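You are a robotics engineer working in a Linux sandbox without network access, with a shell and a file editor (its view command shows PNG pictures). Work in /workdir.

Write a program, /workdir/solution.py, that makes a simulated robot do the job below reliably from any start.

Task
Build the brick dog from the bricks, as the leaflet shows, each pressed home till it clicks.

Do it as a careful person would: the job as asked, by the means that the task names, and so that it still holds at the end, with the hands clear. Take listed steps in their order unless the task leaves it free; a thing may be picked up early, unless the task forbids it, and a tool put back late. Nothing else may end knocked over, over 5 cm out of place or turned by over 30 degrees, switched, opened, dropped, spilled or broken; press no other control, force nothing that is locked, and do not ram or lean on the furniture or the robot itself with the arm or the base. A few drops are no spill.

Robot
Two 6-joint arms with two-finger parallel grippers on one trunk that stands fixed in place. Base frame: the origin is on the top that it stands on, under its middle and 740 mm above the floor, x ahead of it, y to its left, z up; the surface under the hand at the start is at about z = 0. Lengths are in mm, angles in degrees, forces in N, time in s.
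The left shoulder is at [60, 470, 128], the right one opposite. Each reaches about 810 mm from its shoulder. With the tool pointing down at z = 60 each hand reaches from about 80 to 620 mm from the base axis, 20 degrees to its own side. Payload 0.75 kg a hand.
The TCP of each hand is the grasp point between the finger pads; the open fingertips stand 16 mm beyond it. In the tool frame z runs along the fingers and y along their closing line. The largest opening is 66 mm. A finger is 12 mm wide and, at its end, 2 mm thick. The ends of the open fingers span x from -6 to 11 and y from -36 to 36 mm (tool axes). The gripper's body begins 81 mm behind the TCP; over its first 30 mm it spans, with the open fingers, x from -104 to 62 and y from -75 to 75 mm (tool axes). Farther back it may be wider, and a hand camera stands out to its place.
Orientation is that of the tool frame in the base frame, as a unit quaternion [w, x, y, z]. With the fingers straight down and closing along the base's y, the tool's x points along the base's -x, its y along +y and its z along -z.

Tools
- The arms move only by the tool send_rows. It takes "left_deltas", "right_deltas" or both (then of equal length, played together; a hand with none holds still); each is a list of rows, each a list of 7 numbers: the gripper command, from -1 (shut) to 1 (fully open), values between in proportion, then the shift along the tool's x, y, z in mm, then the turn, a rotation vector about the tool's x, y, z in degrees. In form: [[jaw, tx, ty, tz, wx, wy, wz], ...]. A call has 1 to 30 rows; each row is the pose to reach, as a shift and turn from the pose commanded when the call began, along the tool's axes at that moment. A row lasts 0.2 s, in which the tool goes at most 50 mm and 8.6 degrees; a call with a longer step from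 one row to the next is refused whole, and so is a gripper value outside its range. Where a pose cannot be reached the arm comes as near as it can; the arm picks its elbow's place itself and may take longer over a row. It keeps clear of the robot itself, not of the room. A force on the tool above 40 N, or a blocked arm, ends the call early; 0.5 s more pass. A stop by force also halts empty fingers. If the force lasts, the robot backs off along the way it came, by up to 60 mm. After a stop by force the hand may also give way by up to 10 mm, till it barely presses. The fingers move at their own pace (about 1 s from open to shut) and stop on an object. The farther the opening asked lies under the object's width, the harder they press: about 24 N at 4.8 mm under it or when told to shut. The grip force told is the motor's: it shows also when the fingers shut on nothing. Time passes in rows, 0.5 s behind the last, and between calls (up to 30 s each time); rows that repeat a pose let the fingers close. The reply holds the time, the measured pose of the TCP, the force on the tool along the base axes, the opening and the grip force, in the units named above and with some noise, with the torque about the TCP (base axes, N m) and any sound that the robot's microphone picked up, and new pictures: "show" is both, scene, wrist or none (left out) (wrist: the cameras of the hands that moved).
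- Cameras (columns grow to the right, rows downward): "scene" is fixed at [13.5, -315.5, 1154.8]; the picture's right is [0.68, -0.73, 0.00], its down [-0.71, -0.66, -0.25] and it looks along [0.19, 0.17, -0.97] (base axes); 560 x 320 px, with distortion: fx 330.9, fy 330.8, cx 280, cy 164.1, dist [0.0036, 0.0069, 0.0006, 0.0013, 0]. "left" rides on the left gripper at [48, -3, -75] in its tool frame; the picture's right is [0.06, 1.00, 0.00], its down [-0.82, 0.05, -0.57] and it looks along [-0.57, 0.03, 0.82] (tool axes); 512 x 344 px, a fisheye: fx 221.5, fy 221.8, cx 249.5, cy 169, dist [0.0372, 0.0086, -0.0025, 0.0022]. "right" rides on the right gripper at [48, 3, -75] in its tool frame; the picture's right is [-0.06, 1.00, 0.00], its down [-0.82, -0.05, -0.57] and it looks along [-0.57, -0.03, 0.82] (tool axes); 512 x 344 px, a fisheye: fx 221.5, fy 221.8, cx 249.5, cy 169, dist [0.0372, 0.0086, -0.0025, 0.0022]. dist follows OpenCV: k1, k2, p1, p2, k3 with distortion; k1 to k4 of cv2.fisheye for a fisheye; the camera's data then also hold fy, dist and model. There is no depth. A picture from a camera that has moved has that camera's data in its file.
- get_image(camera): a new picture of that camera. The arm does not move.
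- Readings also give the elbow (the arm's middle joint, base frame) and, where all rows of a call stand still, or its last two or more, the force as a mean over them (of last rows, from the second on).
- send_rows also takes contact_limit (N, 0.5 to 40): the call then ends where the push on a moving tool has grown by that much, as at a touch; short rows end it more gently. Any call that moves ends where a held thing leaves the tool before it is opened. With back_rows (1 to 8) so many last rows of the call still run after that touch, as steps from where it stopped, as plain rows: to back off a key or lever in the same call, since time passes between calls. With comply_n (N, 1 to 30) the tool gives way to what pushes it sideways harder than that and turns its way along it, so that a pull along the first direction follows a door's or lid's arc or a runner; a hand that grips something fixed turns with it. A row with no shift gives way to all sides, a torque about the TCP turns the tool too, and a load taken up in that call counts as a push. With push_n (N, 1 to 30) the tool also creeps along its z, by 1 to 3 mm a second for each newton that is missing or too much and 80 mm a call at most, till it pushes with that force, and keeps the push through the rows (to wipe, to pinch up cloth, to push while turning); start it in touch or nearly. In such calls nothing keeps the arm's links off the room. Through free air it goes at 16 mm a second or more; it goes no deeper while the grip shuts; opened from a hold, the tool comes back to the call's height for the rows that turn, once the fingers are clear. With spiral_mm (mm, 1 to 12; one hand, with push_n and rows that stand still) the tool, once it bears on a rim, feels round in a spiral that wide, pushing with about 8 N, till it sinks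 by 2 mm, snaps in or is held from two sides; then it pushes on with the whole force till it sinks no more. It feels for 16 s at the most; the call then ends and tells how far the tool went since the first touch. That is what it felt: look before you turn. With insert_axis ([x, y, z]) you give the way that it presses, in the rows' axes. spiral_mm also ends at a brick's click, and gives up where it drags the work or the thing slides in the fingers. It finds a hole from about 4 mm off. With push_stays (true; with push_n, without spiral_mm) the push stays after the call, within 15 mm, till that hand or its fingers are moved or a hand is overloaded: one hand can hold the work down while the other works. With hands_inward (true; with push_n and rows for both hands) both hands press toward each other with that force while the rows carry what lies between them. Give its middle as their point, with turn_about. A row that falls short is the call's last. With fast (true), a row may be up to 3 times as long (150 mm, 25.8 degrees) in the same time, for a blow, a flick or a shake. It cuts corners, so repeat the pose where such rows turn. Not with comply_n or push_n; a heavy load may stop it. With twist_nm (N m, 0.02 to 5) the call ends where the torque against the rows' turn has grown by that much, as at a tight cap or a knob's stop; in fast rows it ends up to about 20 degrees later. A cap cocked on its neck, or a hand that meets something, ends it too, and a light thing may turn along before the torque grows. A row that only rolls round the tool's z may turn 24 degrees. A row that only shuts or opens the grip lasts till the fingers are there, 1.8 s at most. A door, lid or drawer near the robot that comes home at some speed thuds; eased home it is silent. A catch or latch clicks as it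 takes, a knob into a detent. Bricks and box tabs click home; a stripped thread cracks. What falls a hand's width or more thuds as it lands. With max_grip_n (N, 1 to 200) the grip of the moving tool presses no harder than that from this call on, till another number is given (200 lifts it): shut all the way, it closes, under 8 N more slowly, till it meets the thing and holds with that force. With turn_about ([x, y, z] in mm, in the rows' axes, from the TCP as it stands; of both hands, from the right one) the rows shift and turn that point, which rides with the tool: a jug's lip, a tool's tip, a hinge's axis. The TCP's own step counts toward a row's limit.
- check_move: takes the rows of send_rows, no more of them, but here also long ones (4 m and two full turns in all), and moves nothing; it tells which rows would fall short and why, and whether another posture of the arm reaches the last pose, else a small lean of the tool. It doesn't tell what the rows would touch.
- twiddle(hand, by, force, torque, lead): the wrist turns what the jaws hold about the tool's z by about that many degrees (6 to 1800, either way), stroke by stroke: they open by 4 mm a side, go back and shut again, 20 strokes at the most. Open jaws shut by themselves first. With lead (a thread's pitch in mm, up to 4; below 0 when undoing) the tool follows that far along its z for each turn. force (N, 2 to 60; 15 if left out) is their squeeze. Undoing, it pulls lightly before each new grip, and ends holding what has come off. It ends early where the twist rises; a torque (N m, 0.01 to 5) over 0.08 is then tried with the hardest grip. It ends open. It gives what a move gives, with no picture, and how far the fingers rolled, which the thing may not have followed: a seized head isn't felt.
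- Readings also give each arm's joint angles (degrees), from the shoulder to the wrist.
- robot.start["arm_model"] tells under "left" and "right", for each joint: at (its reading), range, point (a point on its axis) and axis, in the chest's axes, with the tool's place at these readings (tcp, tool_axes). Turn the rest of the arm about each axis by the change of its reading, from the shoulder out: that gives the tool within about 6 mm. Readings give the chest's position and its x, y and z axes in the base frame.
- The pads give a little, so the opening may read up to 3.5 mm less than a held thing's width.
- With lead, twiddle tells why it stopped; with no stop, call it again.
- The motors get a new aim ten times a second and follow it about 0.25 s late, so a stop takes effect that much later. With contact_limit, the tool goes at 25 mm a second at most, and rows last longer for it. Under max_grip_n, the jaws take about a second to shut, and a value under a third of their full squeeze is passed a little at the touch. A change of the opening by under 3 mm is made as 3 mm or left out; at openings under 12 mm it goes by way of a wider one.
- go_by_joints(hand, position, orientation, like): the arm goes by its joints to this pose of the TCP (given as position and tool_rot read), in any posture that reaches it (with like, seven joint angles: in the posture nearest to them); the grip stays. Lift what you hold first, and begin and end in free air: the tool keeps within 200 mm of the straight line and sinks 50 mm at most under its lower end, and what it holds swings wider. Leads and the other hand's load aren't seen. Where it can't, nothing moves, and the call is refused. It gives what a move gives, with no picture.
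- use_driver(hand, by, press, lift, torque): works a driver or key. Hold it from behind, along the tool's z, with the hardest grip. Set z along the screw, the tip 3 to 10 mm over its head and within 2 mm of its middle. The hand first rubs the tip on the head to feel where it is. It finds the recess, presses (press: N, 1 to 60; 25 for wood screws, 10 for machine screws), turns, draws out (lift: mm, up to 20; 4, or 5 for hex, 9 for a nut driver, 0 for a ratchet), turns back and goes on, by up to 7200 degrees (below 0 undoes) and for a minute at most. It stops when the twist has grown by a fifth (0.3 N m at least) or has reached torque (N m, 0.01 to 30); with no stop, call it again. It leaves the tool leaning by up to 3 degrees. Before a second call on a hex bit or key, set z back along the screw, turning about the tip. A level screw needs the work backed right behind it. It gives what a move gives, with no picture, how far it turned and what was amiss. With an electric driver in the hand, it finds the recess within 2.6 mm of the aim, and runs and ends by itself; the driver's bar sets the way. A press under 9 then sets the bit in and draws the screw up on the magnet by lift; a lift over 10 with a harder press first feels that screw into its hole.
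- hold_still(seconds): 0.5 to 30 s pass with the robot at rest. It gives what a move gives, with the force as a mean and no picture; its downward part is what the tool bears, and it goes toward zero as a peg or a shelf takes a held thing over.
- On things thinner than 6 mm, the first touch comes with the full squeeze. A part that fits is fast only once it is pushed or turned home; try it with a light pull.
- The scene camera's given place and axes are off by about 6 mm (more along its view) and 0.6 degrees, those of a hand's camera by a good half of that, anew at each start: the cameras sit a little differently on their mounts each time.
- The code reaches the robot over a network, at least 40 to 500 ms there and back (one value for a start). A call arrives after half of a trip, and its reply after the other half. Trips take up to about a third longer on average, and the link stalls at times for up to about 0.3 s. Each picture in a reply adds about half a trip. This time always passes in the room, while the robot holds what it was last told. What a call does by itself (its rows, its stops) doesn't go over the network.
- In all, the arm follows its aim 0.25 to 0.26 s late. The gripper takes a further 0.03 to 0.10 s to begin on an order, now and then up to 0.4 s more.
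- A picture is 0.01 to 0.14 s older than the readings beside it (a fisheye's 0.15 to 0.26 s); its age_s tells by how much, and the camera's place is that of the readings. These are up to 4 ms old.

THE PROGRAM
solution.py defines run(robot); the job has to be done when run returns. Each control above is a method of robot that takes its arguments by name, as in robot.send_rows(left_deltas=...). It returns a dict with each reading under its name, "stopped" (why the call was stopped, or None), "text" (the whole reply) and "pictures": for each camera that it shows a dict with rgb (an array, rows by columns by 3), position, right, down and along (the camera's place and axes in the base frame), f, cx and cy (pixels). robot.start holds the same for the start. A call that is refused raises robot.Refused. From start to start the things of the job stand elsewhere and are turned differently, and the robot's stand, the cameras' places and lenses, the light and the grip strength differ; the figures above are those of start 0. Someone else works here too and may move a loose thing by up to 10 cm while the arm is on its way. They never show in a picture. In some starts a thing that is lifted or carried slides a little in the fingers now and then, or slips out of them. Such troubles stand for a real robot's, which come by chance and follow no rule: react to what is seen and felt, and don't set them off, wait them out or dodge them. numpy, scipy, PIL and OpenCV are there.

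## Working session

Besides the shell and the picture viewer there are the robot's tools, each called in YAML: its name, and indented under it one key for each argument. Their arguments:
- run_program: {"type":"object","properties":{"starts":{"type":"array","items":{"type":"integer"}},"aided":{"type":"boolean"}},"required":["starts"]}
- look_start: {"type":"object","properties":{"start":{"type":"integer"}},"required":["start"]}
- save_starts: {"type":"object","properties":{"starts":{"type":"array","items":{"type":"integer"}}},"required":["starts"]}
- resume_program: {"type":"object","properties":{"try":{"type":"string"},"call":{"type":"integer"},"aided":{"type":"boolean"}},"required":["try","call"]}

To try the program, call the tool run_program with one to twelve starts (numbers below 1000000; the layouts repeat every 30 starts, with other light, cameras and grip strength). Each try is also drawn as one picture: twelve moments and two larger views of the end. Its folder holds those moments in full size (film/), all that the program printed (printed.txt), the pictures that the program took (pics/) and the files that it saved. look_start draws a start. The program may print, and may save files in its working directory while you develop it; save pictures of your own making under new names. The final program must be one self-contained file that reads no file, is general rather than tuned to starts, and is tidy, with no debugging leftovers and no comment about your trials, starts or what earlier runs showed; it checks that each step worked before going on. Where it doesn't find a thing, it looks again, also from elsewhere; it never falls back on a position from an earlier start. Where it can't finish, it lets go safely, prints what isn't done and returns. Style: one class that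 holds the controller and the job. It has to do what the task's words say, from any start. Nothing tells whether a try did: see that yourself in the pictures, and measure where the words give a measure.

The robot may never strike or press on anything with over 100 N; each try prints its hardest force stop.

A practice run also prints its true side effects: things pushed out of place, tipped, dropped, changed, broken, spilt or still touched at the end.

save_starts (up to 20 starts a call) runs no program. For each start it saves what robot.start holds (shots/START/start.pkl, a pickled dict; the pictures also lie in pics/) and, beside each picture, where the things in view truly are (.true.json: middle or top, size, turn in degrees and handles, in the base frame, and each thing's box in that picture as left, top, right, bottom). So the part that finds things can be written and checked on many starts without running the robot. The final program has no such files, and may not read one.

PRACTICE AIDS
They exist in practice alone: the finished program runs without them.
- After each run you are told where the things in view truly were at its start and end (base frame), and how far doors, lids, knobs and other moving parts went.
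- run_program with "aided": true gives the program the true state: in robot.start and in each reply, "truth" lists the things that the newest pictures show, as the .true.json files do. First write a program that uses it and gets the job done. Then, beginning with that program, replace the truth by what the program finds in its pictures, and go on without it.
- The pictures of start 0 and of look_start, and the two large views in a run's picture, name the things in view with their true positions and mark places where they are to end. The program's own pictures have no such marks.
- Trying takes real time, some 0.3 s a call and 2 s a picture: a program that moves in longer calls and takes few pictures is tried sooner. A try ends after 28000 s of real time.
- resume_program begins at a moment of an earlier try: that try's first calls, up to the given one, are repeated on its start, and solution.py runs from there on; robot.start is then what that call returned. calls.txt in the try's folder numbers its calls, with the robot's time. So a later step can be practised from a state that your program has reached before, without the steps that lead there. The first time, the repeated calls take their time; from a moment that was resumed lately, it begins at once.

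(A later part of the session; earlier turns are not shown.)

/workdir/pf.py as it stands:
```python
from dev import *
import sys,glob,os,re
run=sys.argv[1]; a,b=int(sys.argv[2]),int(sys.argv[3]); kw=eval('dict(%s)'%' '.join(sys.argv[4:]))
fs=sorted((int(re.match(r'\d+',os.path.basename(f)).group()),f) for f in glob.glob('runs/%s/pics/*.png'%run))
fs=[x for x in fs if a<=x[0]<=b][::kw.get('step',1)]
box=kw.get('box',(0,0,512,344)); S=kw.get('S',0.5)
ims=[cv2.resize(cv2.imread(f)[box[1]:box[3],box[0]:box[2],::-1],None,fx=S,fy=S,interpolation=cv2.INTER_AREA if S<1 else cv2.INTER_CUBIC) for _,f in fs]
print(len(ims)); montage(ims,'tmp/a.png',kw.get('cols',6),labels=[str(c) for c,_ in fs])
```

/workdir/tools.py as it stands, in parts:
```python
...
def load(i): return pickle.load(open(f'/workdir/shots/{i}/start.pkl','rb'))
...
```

View /workdir/tmp/a.png

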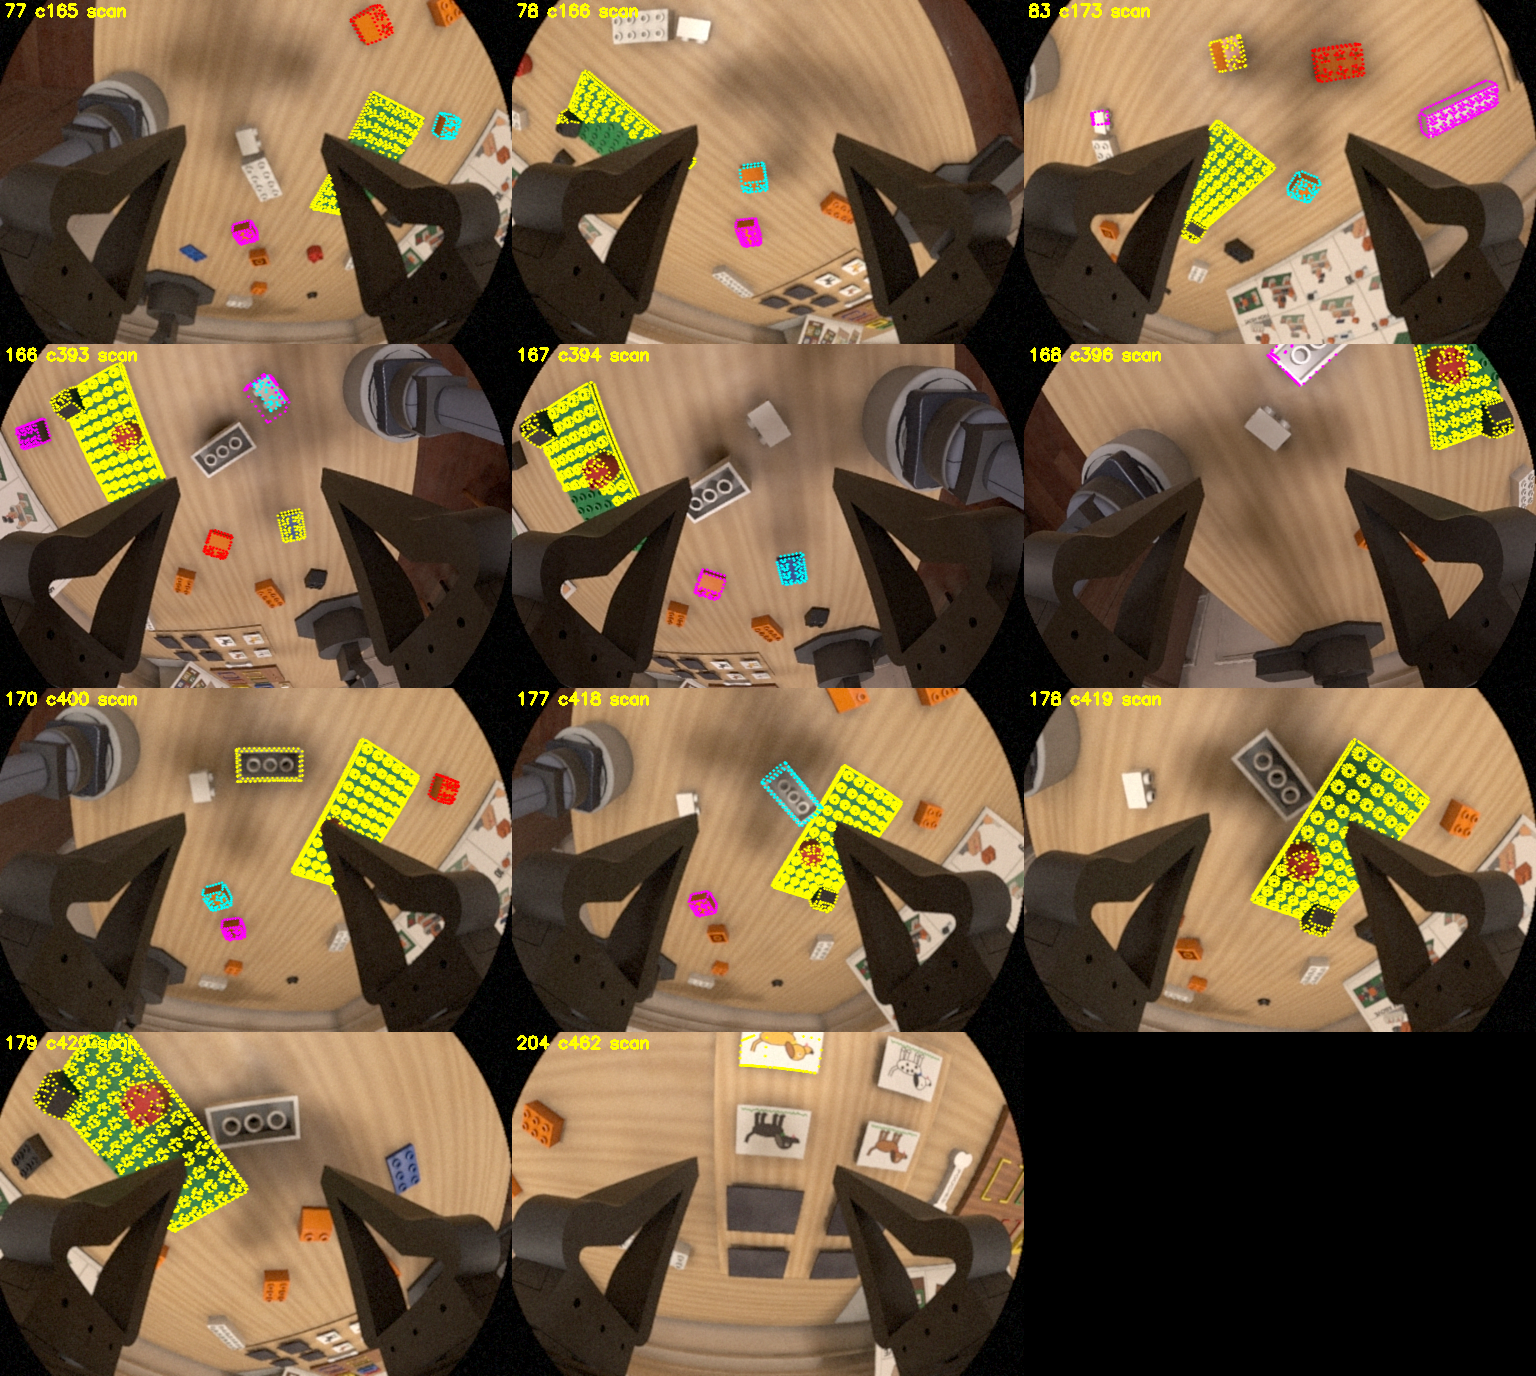

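```bash
cd /workdir && sed -i "s/%' '.join(sys.argv\[4:\])/%','.join(sys.argv[4:])/" pf.py && python pf.py 032_start43 680 1087 step=3 'box=(96,30,416,300)' S=0.55 cols=8
```

```text
35
```

View /workdir/tmp/a.png

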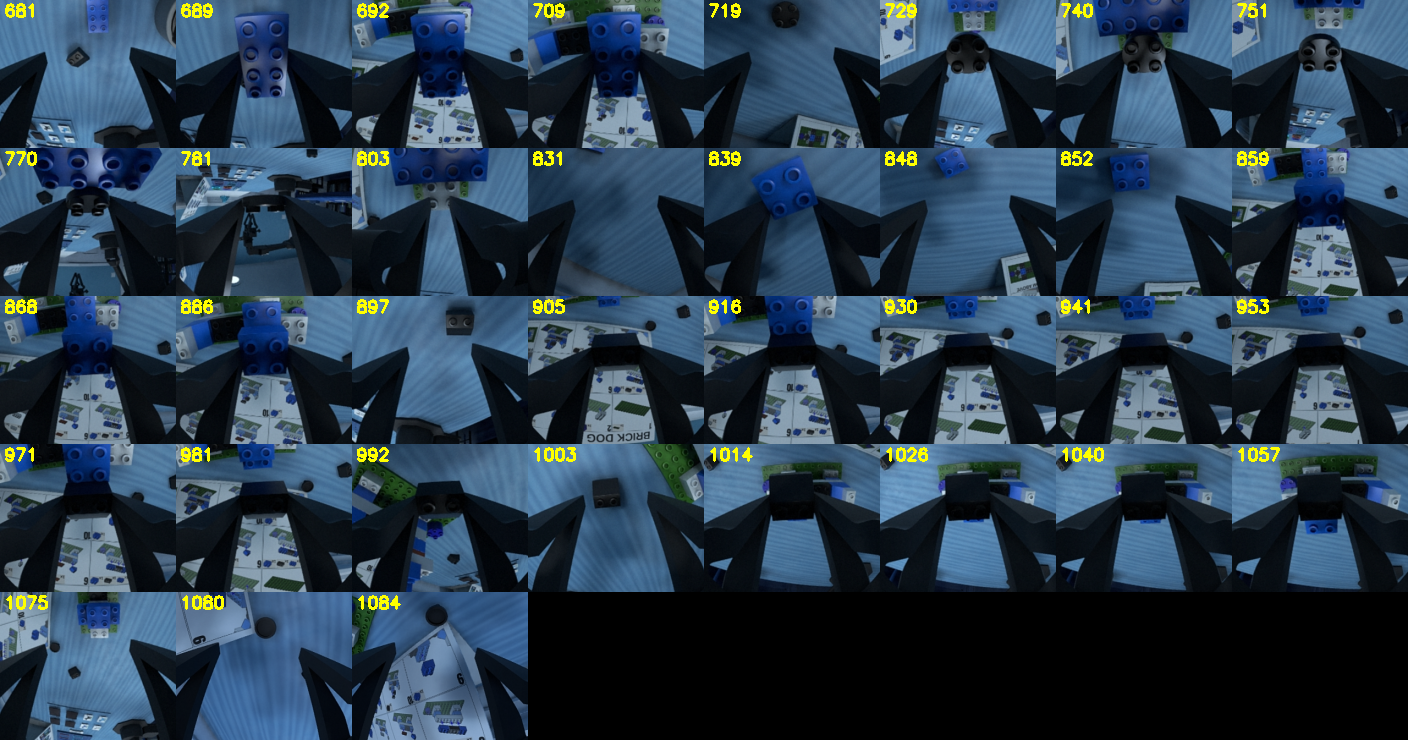

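```bash
cd /workdir && sed -i 's/box\[2\],::-1\]/box[2]]/; s/cv2.imread(f)\[/(255*(cv2.imread(f)\/255.)**0.7).astype(np.uint8)[/' pf.py && python pf.py 032_start43 724 830 'box=(130,10,380,240)' S=1 cols=6; python - <<'E'
import json,glob,re,os
for c,f in sorted((int(re.match(r'\d+',os.path.basename(f)).group()),f) for f in glob.glob('/workdir/runs/032_start43/pics/*.json')):
    if 724<=c<=830: d=json.load(open(f)); print(c,d['position'],d['along'])
E
```

```text
19
727 [341.4, -532.1, 129.4] [0.5469, 0.3364, -0.7667]
729 [395.1, -142.8, 297.9] [-0.0313, 0.6067, -0.7943]
730 [398.8, -141.5, 277.8] [-0.0229, 0.6134, -0.7894]
732 [398.8, -138.6, 259.0] [-0.025, 0.61, -0.792]
740 [398.0, -144.2, 216.5] [-0.0678, 0.5688, -0.8197]
741 [399.9, -146.7, 250.4] [-0.0501, 0.6607, -0.749]
750 [401.0, -151.8, 210.2] [-0.0986, 0.6358, -0.7654]
751 [404.7, -157.0, 243.5] [-0.0874, 0.7522, -0.6532]
760 [411.9, -168.8, 195.0] [-0.1956, 0.7877, -0.5841]
761 [416.1, -170.1, 215.7] [-0.2063, 0.8597, -0.4673]
770 [418.0, -183.4, 174.5] [-0.2571, 0.9036, -0.3427]
771 [421.7, -181.8, 197.5] [-0.2605, 0.9344, -0.243]
780 [418.9, -188.7, 157.3] [-0.2828, 0.9392, -0.195]
781 [430.3, -190.5, 168.4] [-0.3112, 0.9405, 0.1368]
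792 [370.8, -175.4, 340.5] [0.5176, 0.3884, -0.7623]
793 [402.1, -147.0, 281.0] [-0.029, 0.6112, -0.791]
803 [400.6, -142.9, 212.6] [-0.0792, 0.5615, -0.8237]
807 [398.7, -144.0, 282.8] [-0.0286, 0.6117, -0.7906]
817 [401.0, -143.4, 211.9] [-0.0851, 0.5593, -0.8246]
```

View /workdir/tmp/a.png

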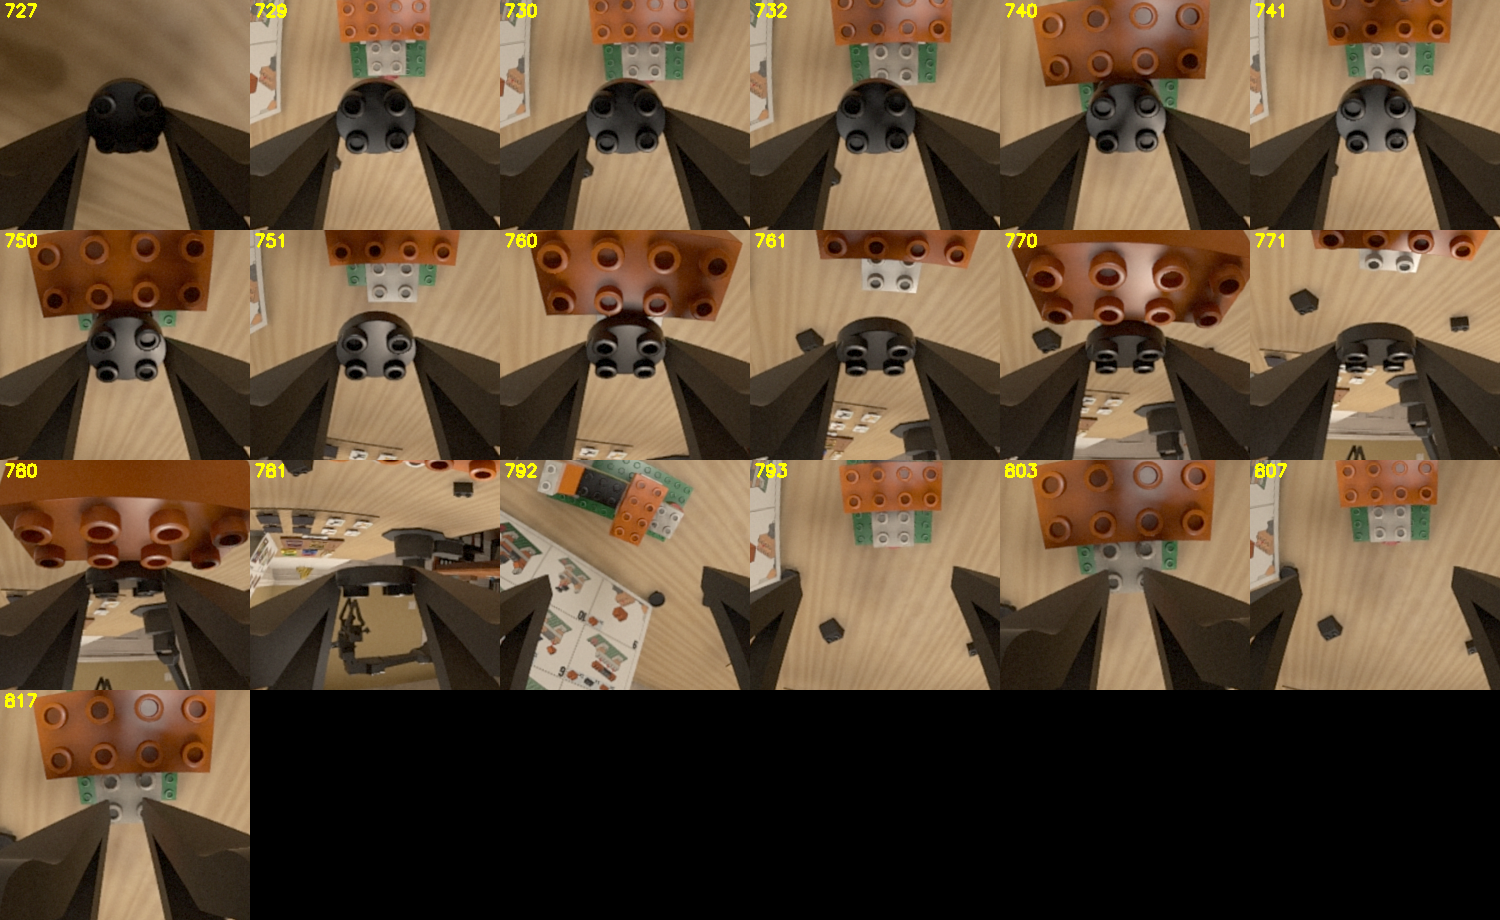

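```bash
cd /workdir && sed -n 718,742p runs/032_start43/calls.txt | tr '\n' ';'; cat src/k0.py; cat runs/0{25,26,27,28,29,31}_*/dev.txt | grep -o "reply.*" | sed 's/[0-9.-]\+/N/g' | cut -c1-220 | sort | uniq -c | sort -rn | head -30
cat > solution.py <<'E'
def run(robot):
    print(robot.start['text'])
E
```

```text
718 1704.3 s send_rows;719 1705.2 s send_rows;720 1706.1 s send_rows;721 1707.0 s send_rows;722 1709.1 s send_rows;723 1711.0 s send_rows;724 1713.9 s send_rows;725 1718.8 s send_rows;726 1723.3 s send_rows;727 1725.0 s send_rows;728 1728.8 s send_rows;729 1732.5 s send_rows;730 1735.8 s send_rows;731 1739.1 s send_rows;732 1742.4 s send_rows;733 1745.7 s send_rows;734 1748.9 s send_rows;735 1752.2 s send_rows;736 1753.9 s send_rows;737 1754.9 s send_rows;738 1757.1 s send_rows;739 1759.6 s send_rows;740 1762.4 s send_rows;741 1764.2 s send_rows;742 1768.0 s send_rows;
# Kinematics of an arm; its third joint is fixed

JOINTS = [0, 1, 3, 4, 5, 6]
OPENING, WRIST, STRETCH = 66.0, 200.0, 602.0
DOWN = np.diag([-1.0, 1.0, -1.0])

def quaternion_pose(position, q):
    return pose(position, Rotation.from_quat([q[1], q[2], q[3], q[0]]).as_matrix())

def heading(T):
    return np.degrees(np.arctan2(T[1, 0], T[0, 0]))

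def wrap(angle, period=360.0):
    return (angle + period / 2) % period - period / 2

def make_chain(data, chest):
    points = apply(chest, np.array(data['point'], float)[JOINTS])
    axes = unit(np.array(data['axis'], float)[JOINTS] @ chest[:3, :3].T)
    crosses = np.array([np.cross(np.eye(3), a) for a in axes])
    tool = chest @ pose(data['tcp'], Rotation.from_matrix(np.array(data['tool_axes'], float).T).as_matrix())
    return Record(points=points, axes=axes, crosses=crosses, tool=tool, shoulder=points[1],
                  at=np.array(data['at'], float)[JOINTS], limits=np.array(data['range'], float)[JOINTS])

def forward(chain, q):
    R, p, points, axes = np.eye(3), np.zeros(3), np.empty((6, 3)), np.empty((6, 3))
    for k, angle in enumerate(np.radians(q - chain.at)):
        points[k], axes[k] = R @ chain.points[k] + p, R @ chain.axes[k]
        R = R @ (np.eye(3) + np.sin(angle) * chain.crosses[k] + (1 - np.cos(angle)) * chain.crosses[k] @ chain.crosses[k])
        p = points[k] - R @ chain.points[k]
    T = pose(p, R) @ chain.tool
    return T, np.vstack([np.cross(axes, T[:3, 3] - points).T * np.pi / 180, axes.T])

def pose_gap(target, T):
    return np.r_[target[:3, 3] - T[:3, 3], Rotation.from_matrix(target[:3, :3] @ T[:3, :3].T).as_rotvec(degrees=True)]

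def solve_joints(chain, target, seed=None):
    if seed is None:
        def bearing(T):
            return np.degrees(np.arctan2(*(T[:3, 3] - chain.shoulder)[1::-1]))
        seed = np.array([chain.at[0], 0, 90, 0, 90, 0.0])
        seed[0] = wrap(seed[0] + (bearing(target) - bearing(chain.tool)) * chain.axes[0, 2])
        T, J = forward(chain, seed)
        seed[5] = wrap(heading(target) - heading(T)) * np.sign(J[5, 5])
    q = np.array(seed, float)
    for _ in range(30):
        T, J = forward(chain, q)
        gap = pose_gap(target, T)
        if np.abs(gap).max() < 0.002:
            return q
        step = np.linalg.solve(J.T @ J + 1e-4 * np.eye(6), J.T @ gap)
        q += step * min(1.0, 20 / np.abs(step).max())
    return None
   1115 reply None ['stops so far: N, the hardest at N N']
     23 reply None ['heard: click', 'stops so far: N, the hardest at N N']
      9 reply ['heard: thud']
      8 reply ['heard: pop']
      3 reply ['stopped in row N (right hand): the force on the tool passed its limit at N N (the readings are from after the stop); the commanded pose is now the measured one']
      2 reply ['stopped in row N (left hand): the force on the tool passed its limit at N N (the readings are from after the stop); the commanded pose is now the measured one']
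      2 reply ['heard: click']
      2 reply ["right hand out of reach, approached as far as the arm can: row N (row N: the arm would meet the robot's body; short by N mm and N degrees)"]
      2 reply None ['heard: pop', 'stops so far: N, the hardest at N N']
      1 reply stopped in row N (right hand): the force on the tool passed its limit at N N (the readings are from after the stop); the commanded pose is now the measured one ['stops so far: N, the hardest at N N', 'stopped in ro
      1 reply stopped in row N (right hand): the force on the tool passed its limit at N N (the readings are from after the stop); the commanded pose is now the measured one ['heard: click', 'stops so far: N, the hardest at N N'
      1 reply stopped in row N (left hand): the held thing left the tool; the commanded pose is now the measured one ['stopped in row N (left hand): the held thing left the tool; the commanded pose is now the measured one']
      1 reply stopped in row N (left hand): the force on the tool passed its limit at N N (the readings are from after the stop); the commanded pose is now the measured one ['stops so far: N, the hardest at N N', 'stopped in row
      1 reply ['stopped in row N (right hand): the held thing left the tool; the commanded pose is now the measured one'] ('right', array([ N, N,   N]), array([N, N, N]), array([N, N ,  N  ]))
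      1 reply ['stopped in row N (right hand): the force on the tool passed its limit at N N (the readings are from after the stop); the commanded pose is now the measured one'] ('right', array([ N , N,   N]), array([N,  N, N]),
      1 reply ['heard: click', 'stopped in row N (right hand): the force on the tool passed its limit at N N (the readings are from after the stop); the commanded pose is now the measured one']
      1 reply ['heard: click', 'stopped in row N (left hand): the force on the tool passed its limit at N N (the readings are from after the stop); the commanded pose is now the measured one']
      1 reply ["left hand out of reach, approached as far as the arm can: row N (row N: the arm would meet the robot's body; short by N mm and N degrees)"]
      1 reply None ['heard: click, pop']
      1 reply None ["right hand out of reach, approached as far as the arm can: row N (row N: the arm would meet the robot's body; short by N mm and N degrees)"]
      1 reply None ["right hand out of reach, approached as far as the arm can: row N (row N: the arm would meet the robot's body; short by N mm and N degrees)", 'stops so far: N, the hardest at N N']
      1 reply None ["left hand out of reach, approached as far as the arm can: row N (row N: the arm would meet the robot's body; short by N mm and N degrees)"]cat: 'runs/028_*/dev.txt': No such file or directory
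```

resume_program:
  try: "032_start43"
  call: 729

```text
start 43: the program ran to its end; ended at 1733 s after 0 calls; force stops 0; side effects: none; picture: runs/033_start43/film.png
truly, at the start (base frame, mm): green base plate middle [392.0, -146.0, 5.0], turned -71.0 degrees; white two-by-four brick middle [162.0, -291.0, 12.0], turned -51.0 degrees; white two-by-four brick middle [173.0, -155.0, 12.0], turned -2.0 degrees; red round brick middle [264.0, -271.0, 12.0], turned 35.0 degrees; orange two-by-two brick middle [391.0, -427.0, 12.0], turned -44.0 degrees; orange two-by-two brick middle [277.0, -395.0, 12.0], turned 90.0 degrees; white two-by-eight brick middle [346.0, 52.0, 12.0], turned -89.0 degrees; orange two-by-two brick middle [167.0, -571.0, 12.0], turned 116.0 degrees; black two-by-three brick middle [246.0, -29.0, 12.0], turned 30.0 degrees; orange two-by-three brick middle [404.0, 14.0, 12.0], turned 114.0 degrees; orange two-by-two sloped brick middle [285.0, 231.0, 12.0], turned -162.0 degrees; blue two-by-three building plate middle [307.0, -475.0, 5.0], turned -174.0 degrees; white one-by-two brick middle [157.0, -2.0, 12.0], turned 75.0 degrees; white two-by-four brick middle [419.0, -329.0, 12.0], turned 145.0 degrees; orange two-by-four brick middle [241.0, 163.0, 12.0], turned 179.0 degrees; black round plate middle [374.0, -518.0, 5.0], turned 36.0 degrees
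truly, at the end (base frame, mm): green base plate middle [406.0, -149.0, 5.0], turned -75.0 degrees; white two-by-four brick middle [398.0, -118.0, 101.0], turned 105.0 degrees; red round brick middle [385.0, -72.0, 18.0], turned 105.0 degrees; orange two-by-two brick middle [397.0, -118.0, 37.0], turned -75.0 degrees; orange two-by-two brick middle [423.0, -211.0, 37.0], turned 105.0 degrees; white two-by-eight brick middle [410.0, -165.0, 57.0], turned -75.0 degrees; orange two-by-two brick middle [167.0, -571.0, 12.0], turned 116.0 degrees; black two-by-three brick middle [412.0, -172.0, 76.0], turned 105.0 degrees; orange two-by-three brick middle [400.0, -126.0, 76.0], turned -75.0 degrees; orange two-by-two sloped brick middle [423.0, -211.0, 95.0], turned 105.0 degrees; white one-by-two brick middle [425.0, -218.0, 114.0], turned -164.0 degrees; white two-by-four brick middle [422.0, -211.0, 18.0], turned -165.0 degrees; orange two-by-four brick middle [402.0, -133.0, 121.0], turned 15.0 degrees; black round plate middle [513.0, 24.0, 5.0], turned -2.0 degrees; orange two-by-two brick middle [423.0, -211.0, 76.0], turned 15.0 degrees; black two-by-two sloped brick middle [443.0, 106.0, 12.0], turned -47.0 degrees
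t: 1732.5
left_position: [275.6, 451.0, 231.3]
left_tool_rot: [0.008, 0.011, 1.0, 0.01]
left_wrist_force: [-0.6, 0.4, -0.8]
left_torque: [0.01, -0.02, -0.01]
left_grip_width: 65.9
left_grasp_force: 0.1
left_joint angles: [6.2, -27.6, 0.0, 115.8, -1.3, 91.1, 4.8]
left_elbow: [-24.9, 479.1, 422.0]
right_position: [395.6, -95.3, 165.7]
right_tool_rot: [-0.031, 0.783, -0.622, 0.012]
right_wrist_force: [7.8, 10.7, 3.4]
right_torque: [-0.27, 0.1, -0.02]
right_grip_width: 14.4
right_grasp_force: 0.1
right_joint angles: [48.6, 27.3, 0.0, 63.2, -1.2, 85.9, -54.5]
right_elbow: [186.0, -327.0, 366.9]
right joints allow a turn about the tool's z of: [230.0, -120.0]
chest position: [-0.1, 0.0, 128.0]
chest axes: [[1.0, 0.0, 0.0], [0.0, 1.0, 0.0], [0.0, 0.0, 1.0]]
```

```bash
cd /workdir; sed -n 640,662p runs/032_start43/calls.txt | tr '\n' ';'; ls runs/032_start43/pics | sort -n | tail -2; grep -c check_move runs/032_start43/calls.txt; head -646 runs/032_start43/calls.txt | grep -c check_move
```

```text
640 1467.5 s send_rows;641 1470.8 s send_rows;642 1474.1 s send_rows;643 1477.5 s send_rows;644 1480.8 s send_rows;645 1482.5 s send_rows;646 1483.9 s send_rows;647 1484.9 s send_rows;648 1485.8 s send_rows;649 1486.7 s send_rows;650 1489.3 s send_rows;651 1490.6 s send_rows;652 1493.3 s send_rows;653 1496.1 s send_rows;654 1501.3 s send_rows;655 1503.9 s send_rows;656 1505.6 s send_rows;657 1508.9 s send_rows;658 1513.0 s send_rows;659 1516.3 s send_rows;660 1519.4 s send_rows;661 1522.5 s send_rows;662 1523.8 s send_rows;1163_left.json
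1163_left.png
65
57
```

```bash
cd /workdir && awk 'NR>=655 && NR<=740 {printf "%d:%.1f%s ", $1, $2-p, ($4=="send_rows"?"":substr($4,1,3))} {p=$2}' runs/032_start43/calls.txt; echo; ls runs/032_start43/pics | grep png | sort -n | awk -F_ '$1>=700 && $1<=830 {printf "%s ", $1}'; echo; ls runs/032_start43/pics | grep png | sort -n | head -30 | tr '\n' ' '; head -30 runs/032_start43/calls.txt | awk '{printf "%s:%s ",$1,substr($4,1,3)}'
```

```text
655:2.6 656:1.7 657:3.3 658:4.1 659:3.3 660:3.1 661:3.1 662:1.3 663:2.5 664:6.0 665:1.5 666:3.7 667:3.4 668:1.5 669:3.8 670:3.9 671:3.3 672:3.3 673:3.3 674:3.4 675:1.9 676:3.9 677:4.2 678:3.9 679:3.3 680:3.4 681:3.3 682:3.3 683:3.3 684:3.3 685:1.7 686:4.0 687:4.3 688:3.8 689:3.3 690:3.3 691:3.4 692:3.3 693:3.4 694:1.7 695:3.5 696:4.1 697:3.8 698:3.3 699:3.3 700:3.4 701:3.3 702:3.4 703:3.3 704:1.7 705:3.5 706:3.7 707:3.7 708:3.3 709:3.3 710:3.3 711:3.4 712:3.3 713:3.3 714:1.7 715:3.9 716:3.5 717:0.9 718:1.0 719:0.9 720:0.9 721:0.9 722:2.1 723:1.9 724:2.9 725:4.9 726:4.5 727:1.7 728:3.8 729:3.7 730:3.3 731:3.3 732:3.3 733:3.3 734:3.2 735:3.3 736:1.7 737:1.0 738:2.2 739:2.5 740:2.8 
709 717 718 719 721 727 729 730 732 740 741 750 751 760 761 770 771 780 781 792 793 803 807 817 
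000_left.png 000_right.png 000_scene.png 006_right.png 007_right.png 009_right.png 010_right.png 012_right.png 013_right.png 015_right.png 016_right.png 018_right.png 019_right.png 021_right.png 022_right.png 025_left.png 027_left.png 028_left.png 030_left.png 031_left.png 033_left.png 034_left.png 036_left.png 047_right.png 049_right.png 051_right.png 056_right.png 057_right.png 059_right.png 060_right.png 1:sen 2:go_ 3:sen 4:go_ 5:get 6:sen 7:sen 8:sen 9:sen 10:sen 11:sen 12:sen 13:sen 14:sen 15:sen 16:sen 17:sen 18:sen 19:sen 20:sen 21:sen 22:sen 23:sen 24:sen 25:sen 26:che 27:che 28:che 29:che 30:che 
```

resume_program:
  try: "032_start43"
  call: 664

```text
start 43: the program ran to its end; ended at 1532 s after 0 calls; force stops 0; side effects: beagle is still touched; picture: runs/034_start43/film.png
truly, at the start (base frame, mm): green base plate middle [392.0, -146.0, 5.0], turned -71.0 degrees; white two-by-four brick middle [162.0, -291.0, 12.0], turned -51.0 degrees; white two-by-four brick middle [173.0, -155.0, 12.0], turned -2.0 degrees; red round brick middle [264.0, -271.0, 12.0], turned 35.0 degrees; orange two-by-two brick middle [391.0, -427.0, 12.0], turned -44.0 degrees; orange two-by-two brick middle [277.0, -395.0, 12.0], turned 90.0 degrees; white two-by-eight brick middle [346.0, 52.0, 12.0], turned -89.0 degrees; orange two-by-two brick middle [167.0, -571.0, 12.0], turned 116.0 degrees; black two-by-three brick middle [246.0, -29.0, 12.0], turned 30.0 degrees; orange two-by-three brick middle [404.0, 14.0, 12.0], turned 114.0 degrees; orange two-by-two sloped brick middle [285.0, 231.0, 12.0], turned -162.0 degrees; blue two-by-three building plate middle [307.0, -475.0, 5.0], turned -174.0 degrees; white one-by-two brick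 middle [157.0, -2.0, 12.0], turned 75.0 degrees; white two-by-four brick middle [419.0, -329.0, 12.0], turned 145.0 degrees; orange two-by-four brick middle [241.0, 163.0, 12.0], turned 179.0 degrees; black round plate middle [374.0, -518.0, 5.0], turned 36.0 degrees
truly, at the end (base frame, mm): green base plate middle [405.0, -149.0, 5.0], turned -75.0 degrees; white two-by-four brick middle [398.0, -118.0, 101.0], turned 105.0 degrees; red round brick middle [384.0, -72.0, 18.0], turned 105.0 degrees; orange two-by-two brick middle [397.0, -118.0, 37.0], turned -75.0 degrees; orange two-by-two brick middle [422.0, -211.0, 37.0], turned 105.0 degrees; white two-by-eight brick middle [410.0, -165.0, 57.0], turned -75.0 degrees; orange two-by-two brick middle [167.0, -571.0, 12.0], turned 116.0 degrees; black two-by-three brick middle [412.0, -172.0, 76.0], turned 105.0 degrees; orange two-by-three brick middle [400.0, -126.0, 76.0], turned -75.0 degrees; orange two-by-two sloped brick middle [423.0, -211.0, 95.0], turned 105.0 degrees; white one-by-two brick middle [425.0, -218.0, 114.0], turned -164.0 degrees; white two-by-four brick middle [422.0, -211.0, 18.0], turned -165.0 degrees; orange two-by-four brick middle [402.0, -134.0, 121.0], turned 15.0 degrees; black round plate middle [384.0, -111.0, 219.0], turned 105.0 degrees; orange two-by-two brick middle [423.0, -211.0, 76.0], turned 15.0 degrees; black two-by-two sloped brick middle [443.0, 106.0, 12.0], turned -47.0 degrees
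t: 1532.3
left_position: [275.6, 451.0, 231.3]
left_tool_rot: [0.007, 0.011, 1.0, 0.01]
left_wrist_force: [-0.5, 0.4, -0.8]
left_torque: [0.01, -0.02, -0.01]
left_grip_width: 65.9
left_grasp_force: 0.1
left_joint angles: [6.2, -27.5, 0.0, 115.8, -1.3, 91.1, 4.8]
left_elbow: [-24.9, 479.1, 422.0]
right_position: [381.3, -103.7, 229.0]
right_tool_rot: [-0.045, 0.782, -0.622, 0.016]
right_wrist_force: [-8.9, -8.7, -5.6]
right_torque: [0.08, -0.1, -0.01]
right_grip_width: 30.6
right_grasp_force: 32.6
right_joint angles: [49.4, 23.2, 0.0, 57.7, -1.6, 93.9, -53.9]
right_elbow: [173.0, -339.0, 379.9]
right joints allow a turn about the tool's z of: [230.0, -120.0]
chest position: [-0.1, 0.0, 128.0]
chest axes: [[1.0, 0.0, 0.0], [0.0, 1.0, 0.0], [0.0, 0.0, 1.0]]
```

```bash
cd /workdir && python - <<'E'
import json,glob,re,os,numpy as np
from scipy.spatial.transform import Rotation
np.set_printoptions(suppress=True,precision=1)
Rm=Rotation.from_matrix(np.array([[-0.06,1,0],[-0.82,-0.05,-0.57],[-0.57,-0.03,0.82]]).T).as_matrix()
for c,f in sorted((int(re.match(r'\d+',os.path.basename(f)).group()),f) for f in glob.glob('/workdir/runs/032_start43/pics/*right.json')):
    if 640<=c<=741 or 825<c<870:
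        d=json.load(open(f)); R=np.array([d['right'],d['down'],d['along']]).T@Rm.T
        print(c,np.array(d['position'])-R@[48,3,-75],np.degrees(R[:2,2]))
E
```

```text
642 [ 405.4 -217.   131.5] [1.2 1.1]
649 [ 409.1 -215.4  207.7] [4.9 3.6]
659 [ 415.1 -223.4  143. ] [ 1.6 -0.5]
681 [156.   17.8 141.5] [5.7 4.6]
682 [157.6  20.2 110.9] [5.9 4.7]
684 [159.9  20.7  79.4] [5.3 4.2]
689 [160.9  16.   85. ] [5.7 3.7]
690 [ 398.  -140.3  223.2] [4.6 2.5]
691 [ 397.  -140.8  205. ] [5.2 3.4]
692 [ 399.4 -138.8  192.4] [5.3 3.6]
698 [ 394.6 -143.9  136.6] [ 1.2 -0.3]
699 [ 398.7 -138.3  184.9] [4.6 3.5]
709 [ 394.8 -143.9  136.1] [ 1.  -0.3]
717 [ 402.  -153.9  270. ] [5.  3.6]
718 [ 386.9 -510.7  109.7] [3.9 3.5]
719 [ 388.4 -506.7   82.4] [4.5 3.7]
721 [ 389.8 -504.9   46.2] [4.1 3.7]
727 [ 388.1 -503.7   59. ] [4.1 3.2]
729 [393.2 -91.3 225.2] [4.9 3.2]
730 [397.7 -89.4 205.5] [5.4 3.6]
732 [397.5 -86.8 186.5] [5.1 3.4]
740 [392.8 -96.2 141.6] [2.2 0.5]
741 [396.3 -90.2 181.6] [3.5 7.2]
831 [ 217.  -604.7   99.7] [3.8 3.2]
832 [ 204.1 -589.5   71.4] [3.7 3.4]
834 [ 191.3 -572.9   40.3] [3.4 4. ]
839 [ 196.1 -575.1   46.2] [4.4 3.9]
840 [ 328.6 -465.5   82. ] [3.2 3.3]
847 [ 322.8 -473.9  178.3] [4.1 3.5]
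848 [ 322.  -469.3  106.5] [4.9 3.8]
849 [ 314.9 -468.6  115.6] [4.6 3.8]
850 [ 315.9 -465.5   88.1] [4.8 3.7]
852 [ 316.3 -463.3   57.6] [4.6 3.7]
857 [ 314.  -462.4   64.8] [4.3 4.2]
858 [ 410.  -130.9  249.4] [4.9 4.1]
859 [ 413.  -131.   224.5] [4.8 4. ]
861 [ 413.1 -128.5  212.7] [4.8 4. ]
867 [ 408.3 -131.7  159.3] [1.2 0.1]
868 [ 412.5 -127.5  195.3] [3.2 3. ]
```

```bash
cd /workdir && python - <<'E'
import json,glob,re,os,numpy as np
from scipy.spatial.transform import Rotation
np.set_printoptions(suppress=True,precision=1)
Rm=Rotation.from_matrix(np.array([[-0.06,1,0],[-0.82,-0.05,-0.57],[-0.57,-0.03,0.82]]).T).as_matrix()
out=[]
for c,f in sorted((int(re.match(r'\d+',os.path.basename(f)).group()),f) for f in glob.glob('/workdir/runs/032_start43/pics/*right.json')):
    if 40<c<=642:
        d=json.load(open(f)); R=np.array([d['right'],d['down'],d['along']]).T@Rm.T
        out.append('%d:%.0f,%.0f'%(c,*np.degrees(R[:2,2])))
print(' '.join(out))
E
```

```text
47:1,-1 49:1,-1 51:1,-1 56:0,-1 57:1,-1 59:1,-0 60:1,-0 63:1,-0 69:1,-1 90:1,0 91:1,1 94:1,0 98:1,0 99:1,-1 101:2,0 102:2,-0 107:2,-0 113:2,-0 114:2,-0 123:2,0 133:1,-0 135:2,0 137:1,-0 141:1,-0 142:1,0 143:1,0 144:1,1 153:1,1 154:1,0 164:1,1 179:1,-1 181:1,-0 183:1,-1 186:1,-1 187:1,-0 189:2,-0 190:2,-0 197:2,-0 202:1,-0 203:1,-0 205:2,-0 214:1,-1 215:1,-0 217:1,-0 222:0,-0 223:1,0 224:1,-0 225:2,0 231:2,0 238:1,8 240:0,7 242:1,8 246:1,8 247:-2,7 248:-1,8 250:-1,7 260:-2,7 265:-2,7 266:-2,7 273:-2,8 274:-2,7 280:-2,8 281:-2,7 284:-1,8 285:-2,7 291:-2,8 297:-2,8 298:-2,7 304:-2,7 309:-2,7 321:-1,9 322:-2,6 324:-2,6 328:-3,6 330:4,-8 331:4,-7 332:4,-7 336:3,-7 347:2,0 348:2,0 350:1,-0 353:1,-1 355:1,-0 356:2,0 359:1,-0 363:1,0 423:1,0 424:2,1 426:1,-0 429:1,-0 431:1,-0 432:1,-0 434:1,-1 439:1,-0 448:1,-1 449:1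,-1 451:1,-1 454:0,-1 455:1,-1 456:1,-1 457:2,-1 463:1,-1 464:0,-2 470:1,-1 471:1,-1 477:1,-1 481:1,-1 482:1,-1 488:1,-1 512:2,0 513:2,1 515:1,-0 519:1,-1 521:1,-1 522:1,-1 523:1,-1 532:1,-1 541:1,-1 545:1,-1 548:2,-1 554:2,-0 555:2,0 557:1,-0 560:1,-0 561:1,-0 562:1,-0 563:1,-0 569:1,-0 570:1,-1 573:1,-1 574:1,-1 578:1,-1 583:1,-1 592:1,-1 595:1,-1 600:2,-0 611:6,4 612:6,5 614:6,4 619:6,3 621:5,4 622:5,5 623:5,5 632:1,0 633:4,4 642:1,1
```

```bash
cd /workdir && awk 'NR>=520 && NR<=560 {printf "%d:%.1f%s ", $1, $2-p, ($4=="send_rows"?"":substr($4,1,3))} {p=$2}' runs/032_start43/calls.txt; echo; ls runs/032_start43/pics | grep png | sort -n | awk -F_ '$1>=578 && $1<=625 {printf "%s ", $0}'; python - <<'E'
import json,glob,re,os,numpy as np
from scipy.spatial.transform import Rotation
np.set_printoptions(suppress=True,precision=1)
Rm=Rotation.from_matrix(np.array([[-0.06,1,0],[-0.82,-0.05,-0.57],[-0.57,-0.03,0.82]]).T).as_matrix()
for c,f in sorted((int(re.match(r'\d+',os.path.basename(f)).group()),f) for f in glob.glob('/workdir/runs/032_start43/pics/*right.json')):
    if 578<=c<=633:
        d=json.load(open(f)); R=np.array([d['right'],d['down'],d['along']]).T@Rm.T
        print(c,np.array(d['position'])-R@[48,3,-75],np.degrees(R[:2,2]),np.degrees(np.arctan2(R[1,0],R[0,0])).round())
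E
python pf.py 032_start43 570 625 S=0.45 cols=6
```

```text
520:1.1 521:0.9 522:0.9 523:1.4 524:0.2get 525:1.1 526:1.0 527:0.9 528:0.9 529:0.9 530:0.9 531:1.2 532:1.7 533:0.2get 534:1.6 535:2.1 536:2.1 537:1.8 538:4.1 539:3.3 540:1.7 541:1.0 542:0.9 543:1.0 544:0.9 545:1.0 546:0.9 547:0.9 548:2.4 549:2.7 550:5.3 551:1.0 552:2.7 553:1.9 554:3.2 555:4.7 556:3.3 557:3.1 558:1.6 559:2.9 560:5.8 
578_right.png 583_right.png 592_right.png 595_right.png 600_right.png 611_right.png 612_right.png 614_right.png 619_right.png 621_right.png 622_right.png 623_right.png 578 [ 369.7 -118.5  113.5] [ 1.3 -0.7] -72.0
583 [ 369.6 -118.6  112.4] [ 1.3 -0.9] -72.0
592 [ 369.6 -118.6  110.5] [ 0.9 -1. ] -72.0
595 [ 369.4 -119.8  151.2] [ 0.8 -1.3] -72.0
600 [ 369.7 -118.9  128.3] [ 1.5 -0.3] -72.0
611 [166.7   8.7 139.4] [5.5 4.3] 163.0
612 [168.9  11.5 114.1] [5.6 4.5] 163.0
614 [172.6  11.3  80.1] [5.5 3.7] 163.0
619 [173.1  10.4  85.1] [5.6 3.4] 163.0
621 [ 406.9 -218.7  218.9] [4.7 4.4] -72.0
622 [ 411.2 -213.7  197. ] [5.2 4.8] -73.0
623 [ 412.1 -212.9  181.4] [5.2 4.7] -73.0
632 [ 405.7 -216.3  128.5] [1.  0.4] -73.0
633 [ 409.2 -213.6  172. ] [3.8 4.1] -72.0
15
```

View /workdir/tmp/a.png

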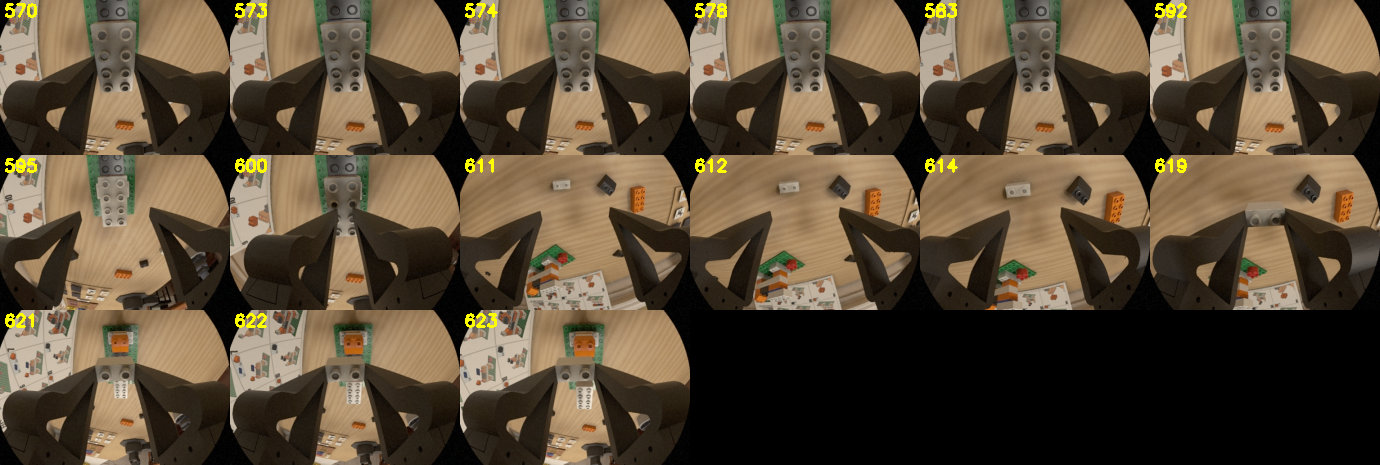

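resume_program:
  try: "032_start43"
  call: 547

```text
start 43: the program ran to its end; ended at 1191 s after 0 calls; force stops 0; side effects: none; picture: runs/035_start43/film.png
truly, at the start (base frame, mm): green base plate middle [392.0, -146.0, 5.0], turned -71.0 degrees; white two-by-four brick middle [162.0, -291.0, 12.0], turned -51.0 degrees; white two-by-four brick middle [173.0, -155.0, 12.0], turned -2.0 degrees; red round brick middle [264.0, -271.0, 12.0], turned 35.0 degrees; orange two-by-two brick middle [391.0, -427.0, 12.0], turned -44.0 degrees; orange two-by-two brick middle [277.0, -395.0, 12.0], turned 90.0 degrees; white two-by-eight brick middle [346.0, 52.0, 12.0], turned -89.0 degrees; orange two-by-two brick middle [167.0, -571.0, 12.0], turned 116.0 degrees; black two-by-three brick middle [246.0, -29.0, 12.0], turned 30.0 degrees; orange two-by-three brick middle [404.0, 14.0, 12.0], turned 114.0 degrees; orange two-by-two sloped brick middle [285.0, 231.0, 12.0], turned -162.0 degrees; blue two-by-three building plate middle [307.0, -475.0, 5.0], turned -174.0 degrees; white one-by-two brick middle [157.0, -2.0, 12.0], turned 75.0 degrees; white two-by-four brick middle [419.0, -329.0, 12.0], turned 145.0 degrees; orange two-by-four brick middle [241.0, 163.0, 12.0], turned 179.0 degrees; black round plate middle [374.0, -518.0, 5.0], turned 36.0 degrees
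truly, at the end (base frame, mm): green base plate middle [383.0, -155.0, 5.0], turned -71.0 degrees; white two-by-four brick middle [372.0, -125.0, 18.0], turned -161.0 degrees; white two-by-four brick middle [372.0, -125.0, 101.0], turned 109.0 degrees; red round brick middle [357.0, -79.0, 18.0], turned 109.0 degrees; orange two-by-two brick middle [372.0, -125.0, 37.0], turned -71.0 degrees; orange two-by-two brick middle [404.0, -215.0, 37.0], turned 109.0 degrees; white two-by-eight brick middle [388.0, -170.0, 57.0], turned -71.0 degrees; orange two-by-two brick middle [167.0, -571.0, 12.0], turned 116.0 degrees; black two-by-three brick middle [391.0, -178.0, 76.0], turned 109.0 degrees; orange two-by-three brick middle [375.0, -132.0, 76.0], turned -71.0 degrees; orange two-by-two sloped brick middle [404.0, -216.0, 95.0], turned 109.0 degrees; blue two-by-three building plate middle [375.0, -132.0, 89.0], turned -71.0 degrees; white one-by-two brick middle [157.0, -2.0, 12.0], turned 75.0 degrees; white two-by-four brick middle [404.0, -215.0, 18.0], turned -161.0 degrees; orange two-by-four brick middle [241.0, 163.0, 12.0], turned 179.0 degrees; black round plate middle [374.0, -518.0, 5.0], turned 36.0 degrees
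t: 1190.9
left_position: [276.7, 452.6, 230.0]
left_tool_rot: [0.007, 0.011, 1.0, 0.011]
left_wrist_force: [-0.6, 0.4, -0.8]
left_torque: [0.01, -0.02, -0.01]
left_grip_width: 65.5
left_grasp_force: 0.1
left_joint angles: [5.8, -27.3, 0.0, 115.8, -1.3, 90.9, 4.4]
left_elbow: [-23.9, 479.1, 422.0]
right_position: [370.0, -119.0, 128.0]
right_tool_rot: [-0.003, 0.808, -0.588, 0.013]
right_wrist_force: [0.1, 0.6, 39.1]
right_torque: [-0.12, 0.47, 0.0]
right_grip_width: 14.0
right_grasp_force: 0.6
right_joint angles: [49.2, 22.9, 0.0, 77.3, -1.5, 79.4, -58.5]
right_elbow: [172.0, -340.0, 380.9]
right joints allow a turn about the tool's z of: [230.0, -110.0]
chest position: [-0.1, 0.0, 128.0]
chest axes: [[1.0, 0.0, 0.0004], [0.0, 1.0, -0.0001], [-0.0004, 0.0001, 1.0]]
heard: click
```

```bash
cd /workdir && cat > solution.py <<'E'
def run(robot):
    keep=lambda r:[l for l in r['text'].split('\n') if not l.startswith(('left_','chest'))]
    print(keep(robot.start))
    print(keep(robot.send_rows(right_deltas=[[-0.58,0,0,0,0,0,0]]*3)))
E
```

```text
(no output)
```

resume_program:
  try: "032_start43"
  call: 548

```text
start 43: the program ran to its end; ended at 1195 s after 1 calls; force stops 0; side effects: none; picture: runs/036_start43/film.png
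truly, at the start (base frame, mm): green base plate middle [392.0, -146.0, 5.0], turned -71.0 degrees; white two-by-four brick middle [162.0, -291.0, 12.0], turned -51.0 degrees; white two-by-four brick middle [173.0, -155.0, 12.0], turned -2.0 degrees; red round brick middle [264.0, -271.0, 12.0], turned 35.0 degrees; orange two-by-two brick middle [391.0, -427.0, 12.0], turned -44.0 degrees; orange two-by-two brick middle [277.0, -395.0, 12.0], turned 90.0 degrees; white two-by-eight brick middle [346.0, 52.0, 12.0], turned -89.0 degrees; orange two-by-two brick middle [167.0, -571.0, 12.0], turned 116.0 degrees; black two-by-three brick middle [246.0, -29.0, 12.0], turned 30.0 degrees; orange two-by-three brick middle [404.0, 14.0, 12.0], turned 114.0 degrees; orange two-by-two sloped brick middle [285.0, 231.0, 12.0], turned -162.0 degrees; blue two-by-three building plate middle [307.0, -475.0, 5.0], turned -174.0 degrees; white one-by-two brick middle [157.0, -2.0, 12.0], turned 75.0 degrees; white two-by-four brick middle [419.0, -329.0, 12.0], turned 145.0 degrees; orange two-by-four brick middle [241.0, 163.0, 12.0], turned 179.0 degrees; black round plate middle [374.0, -518.0, 5.0], turned 36.0 degrees
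truly, at the end (base frame, mm): green base plate middle [383.0, -155.0, 5.0], turned -71.0 degrees; white two-by-four brick middle [372.0, -125.0, 18.0], turned -161.0 degrees; white two-by-four brick middle [372.0, -125.0, 101.0], turned 109.0 degrees; red round brick middle [357.0, -79.0, 18.0], turned 109.0 degrees; orange two-by-two brick middle [372.0, -125.0, 37.0], turned -71.0 degrees; orange two-by-two brick middle [404.0, -215.0, 37.0], turned 109.0 degrees; white two-by-eight brick middle [388.0, -170.0, 57.0], turned -71.0 degrees; orange two-by-two brick middle [167.0, -571.0, 12.0], turned 116.0 degrees; black two-by-three brick middle [391.0, -178.0, 76.0], turned 109.0 degrees; orange two-by-three brick middle [375.0, -132.0, 76.0], turned -71.0 degrees; orange two-by-two sloped brick middle [404.0, -216.0, 95.0], turned 109.0 degrees; white one-by-two brick middle [157.0, -2.0, 12.0], turned 75.0 degrees; white two-by-four brick middle [404.0, -215.0, 18.0], turned -161.0 degrees; orange two-by-four brick middle [241.0, 163.0, 12.0], turned 179.0 degrees; black round plate middle [374.0, -518.0, 5.0], turned 36.0 degrees; orange two-by-two brick middle [404.0, -216.0, 76.0], turned 19.0 degrees
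['t: 1193.3', 'right_position: [375.5, -113.9, 162.8]', 'right_tool_rot: [-0.041, 0.808, -0.588, 0.017]', 'right_wrist_force: [0.5, 2.5, -5.0]', 'right_torque: [0.12, -0.16, -0.01]', 'right_grip_width: 13.7', 'right_grasp_force: 0.1', 'right_joint angles: [49.1, 20.3, 0.0, 74.8, -1.6, 80.0, -58.7]', 'right_elbow: [165.0, -349.0, 388.9]', "right joints allow a turn about the tool's z of: [230.0, -110.0]"]
['t: 1194.6', 'right_position: [375.7, -113.9, 163.9]', 'right_tool_rot: [-0.041, 0.808, -0.588, 0.017]', 'right_wrist_force: [1.2, 2.0, -5.1]', 'right_mean force: [0.73, 1.3, -5.15]', 'right_torque: [0.14, -0.18, 0.01]', 'right_grip_width: 13.7', 'right_grasp_force: 0.1', 'right_joint angles: [49.1, 20.3, 0.0, 74.7, -1.6, 80.1, -58.7]', 'right_elbow: [165.0, -349.0, 388.9]', "right joints allow a turn about the tool's z of: [230.0, -110.0]"]
```

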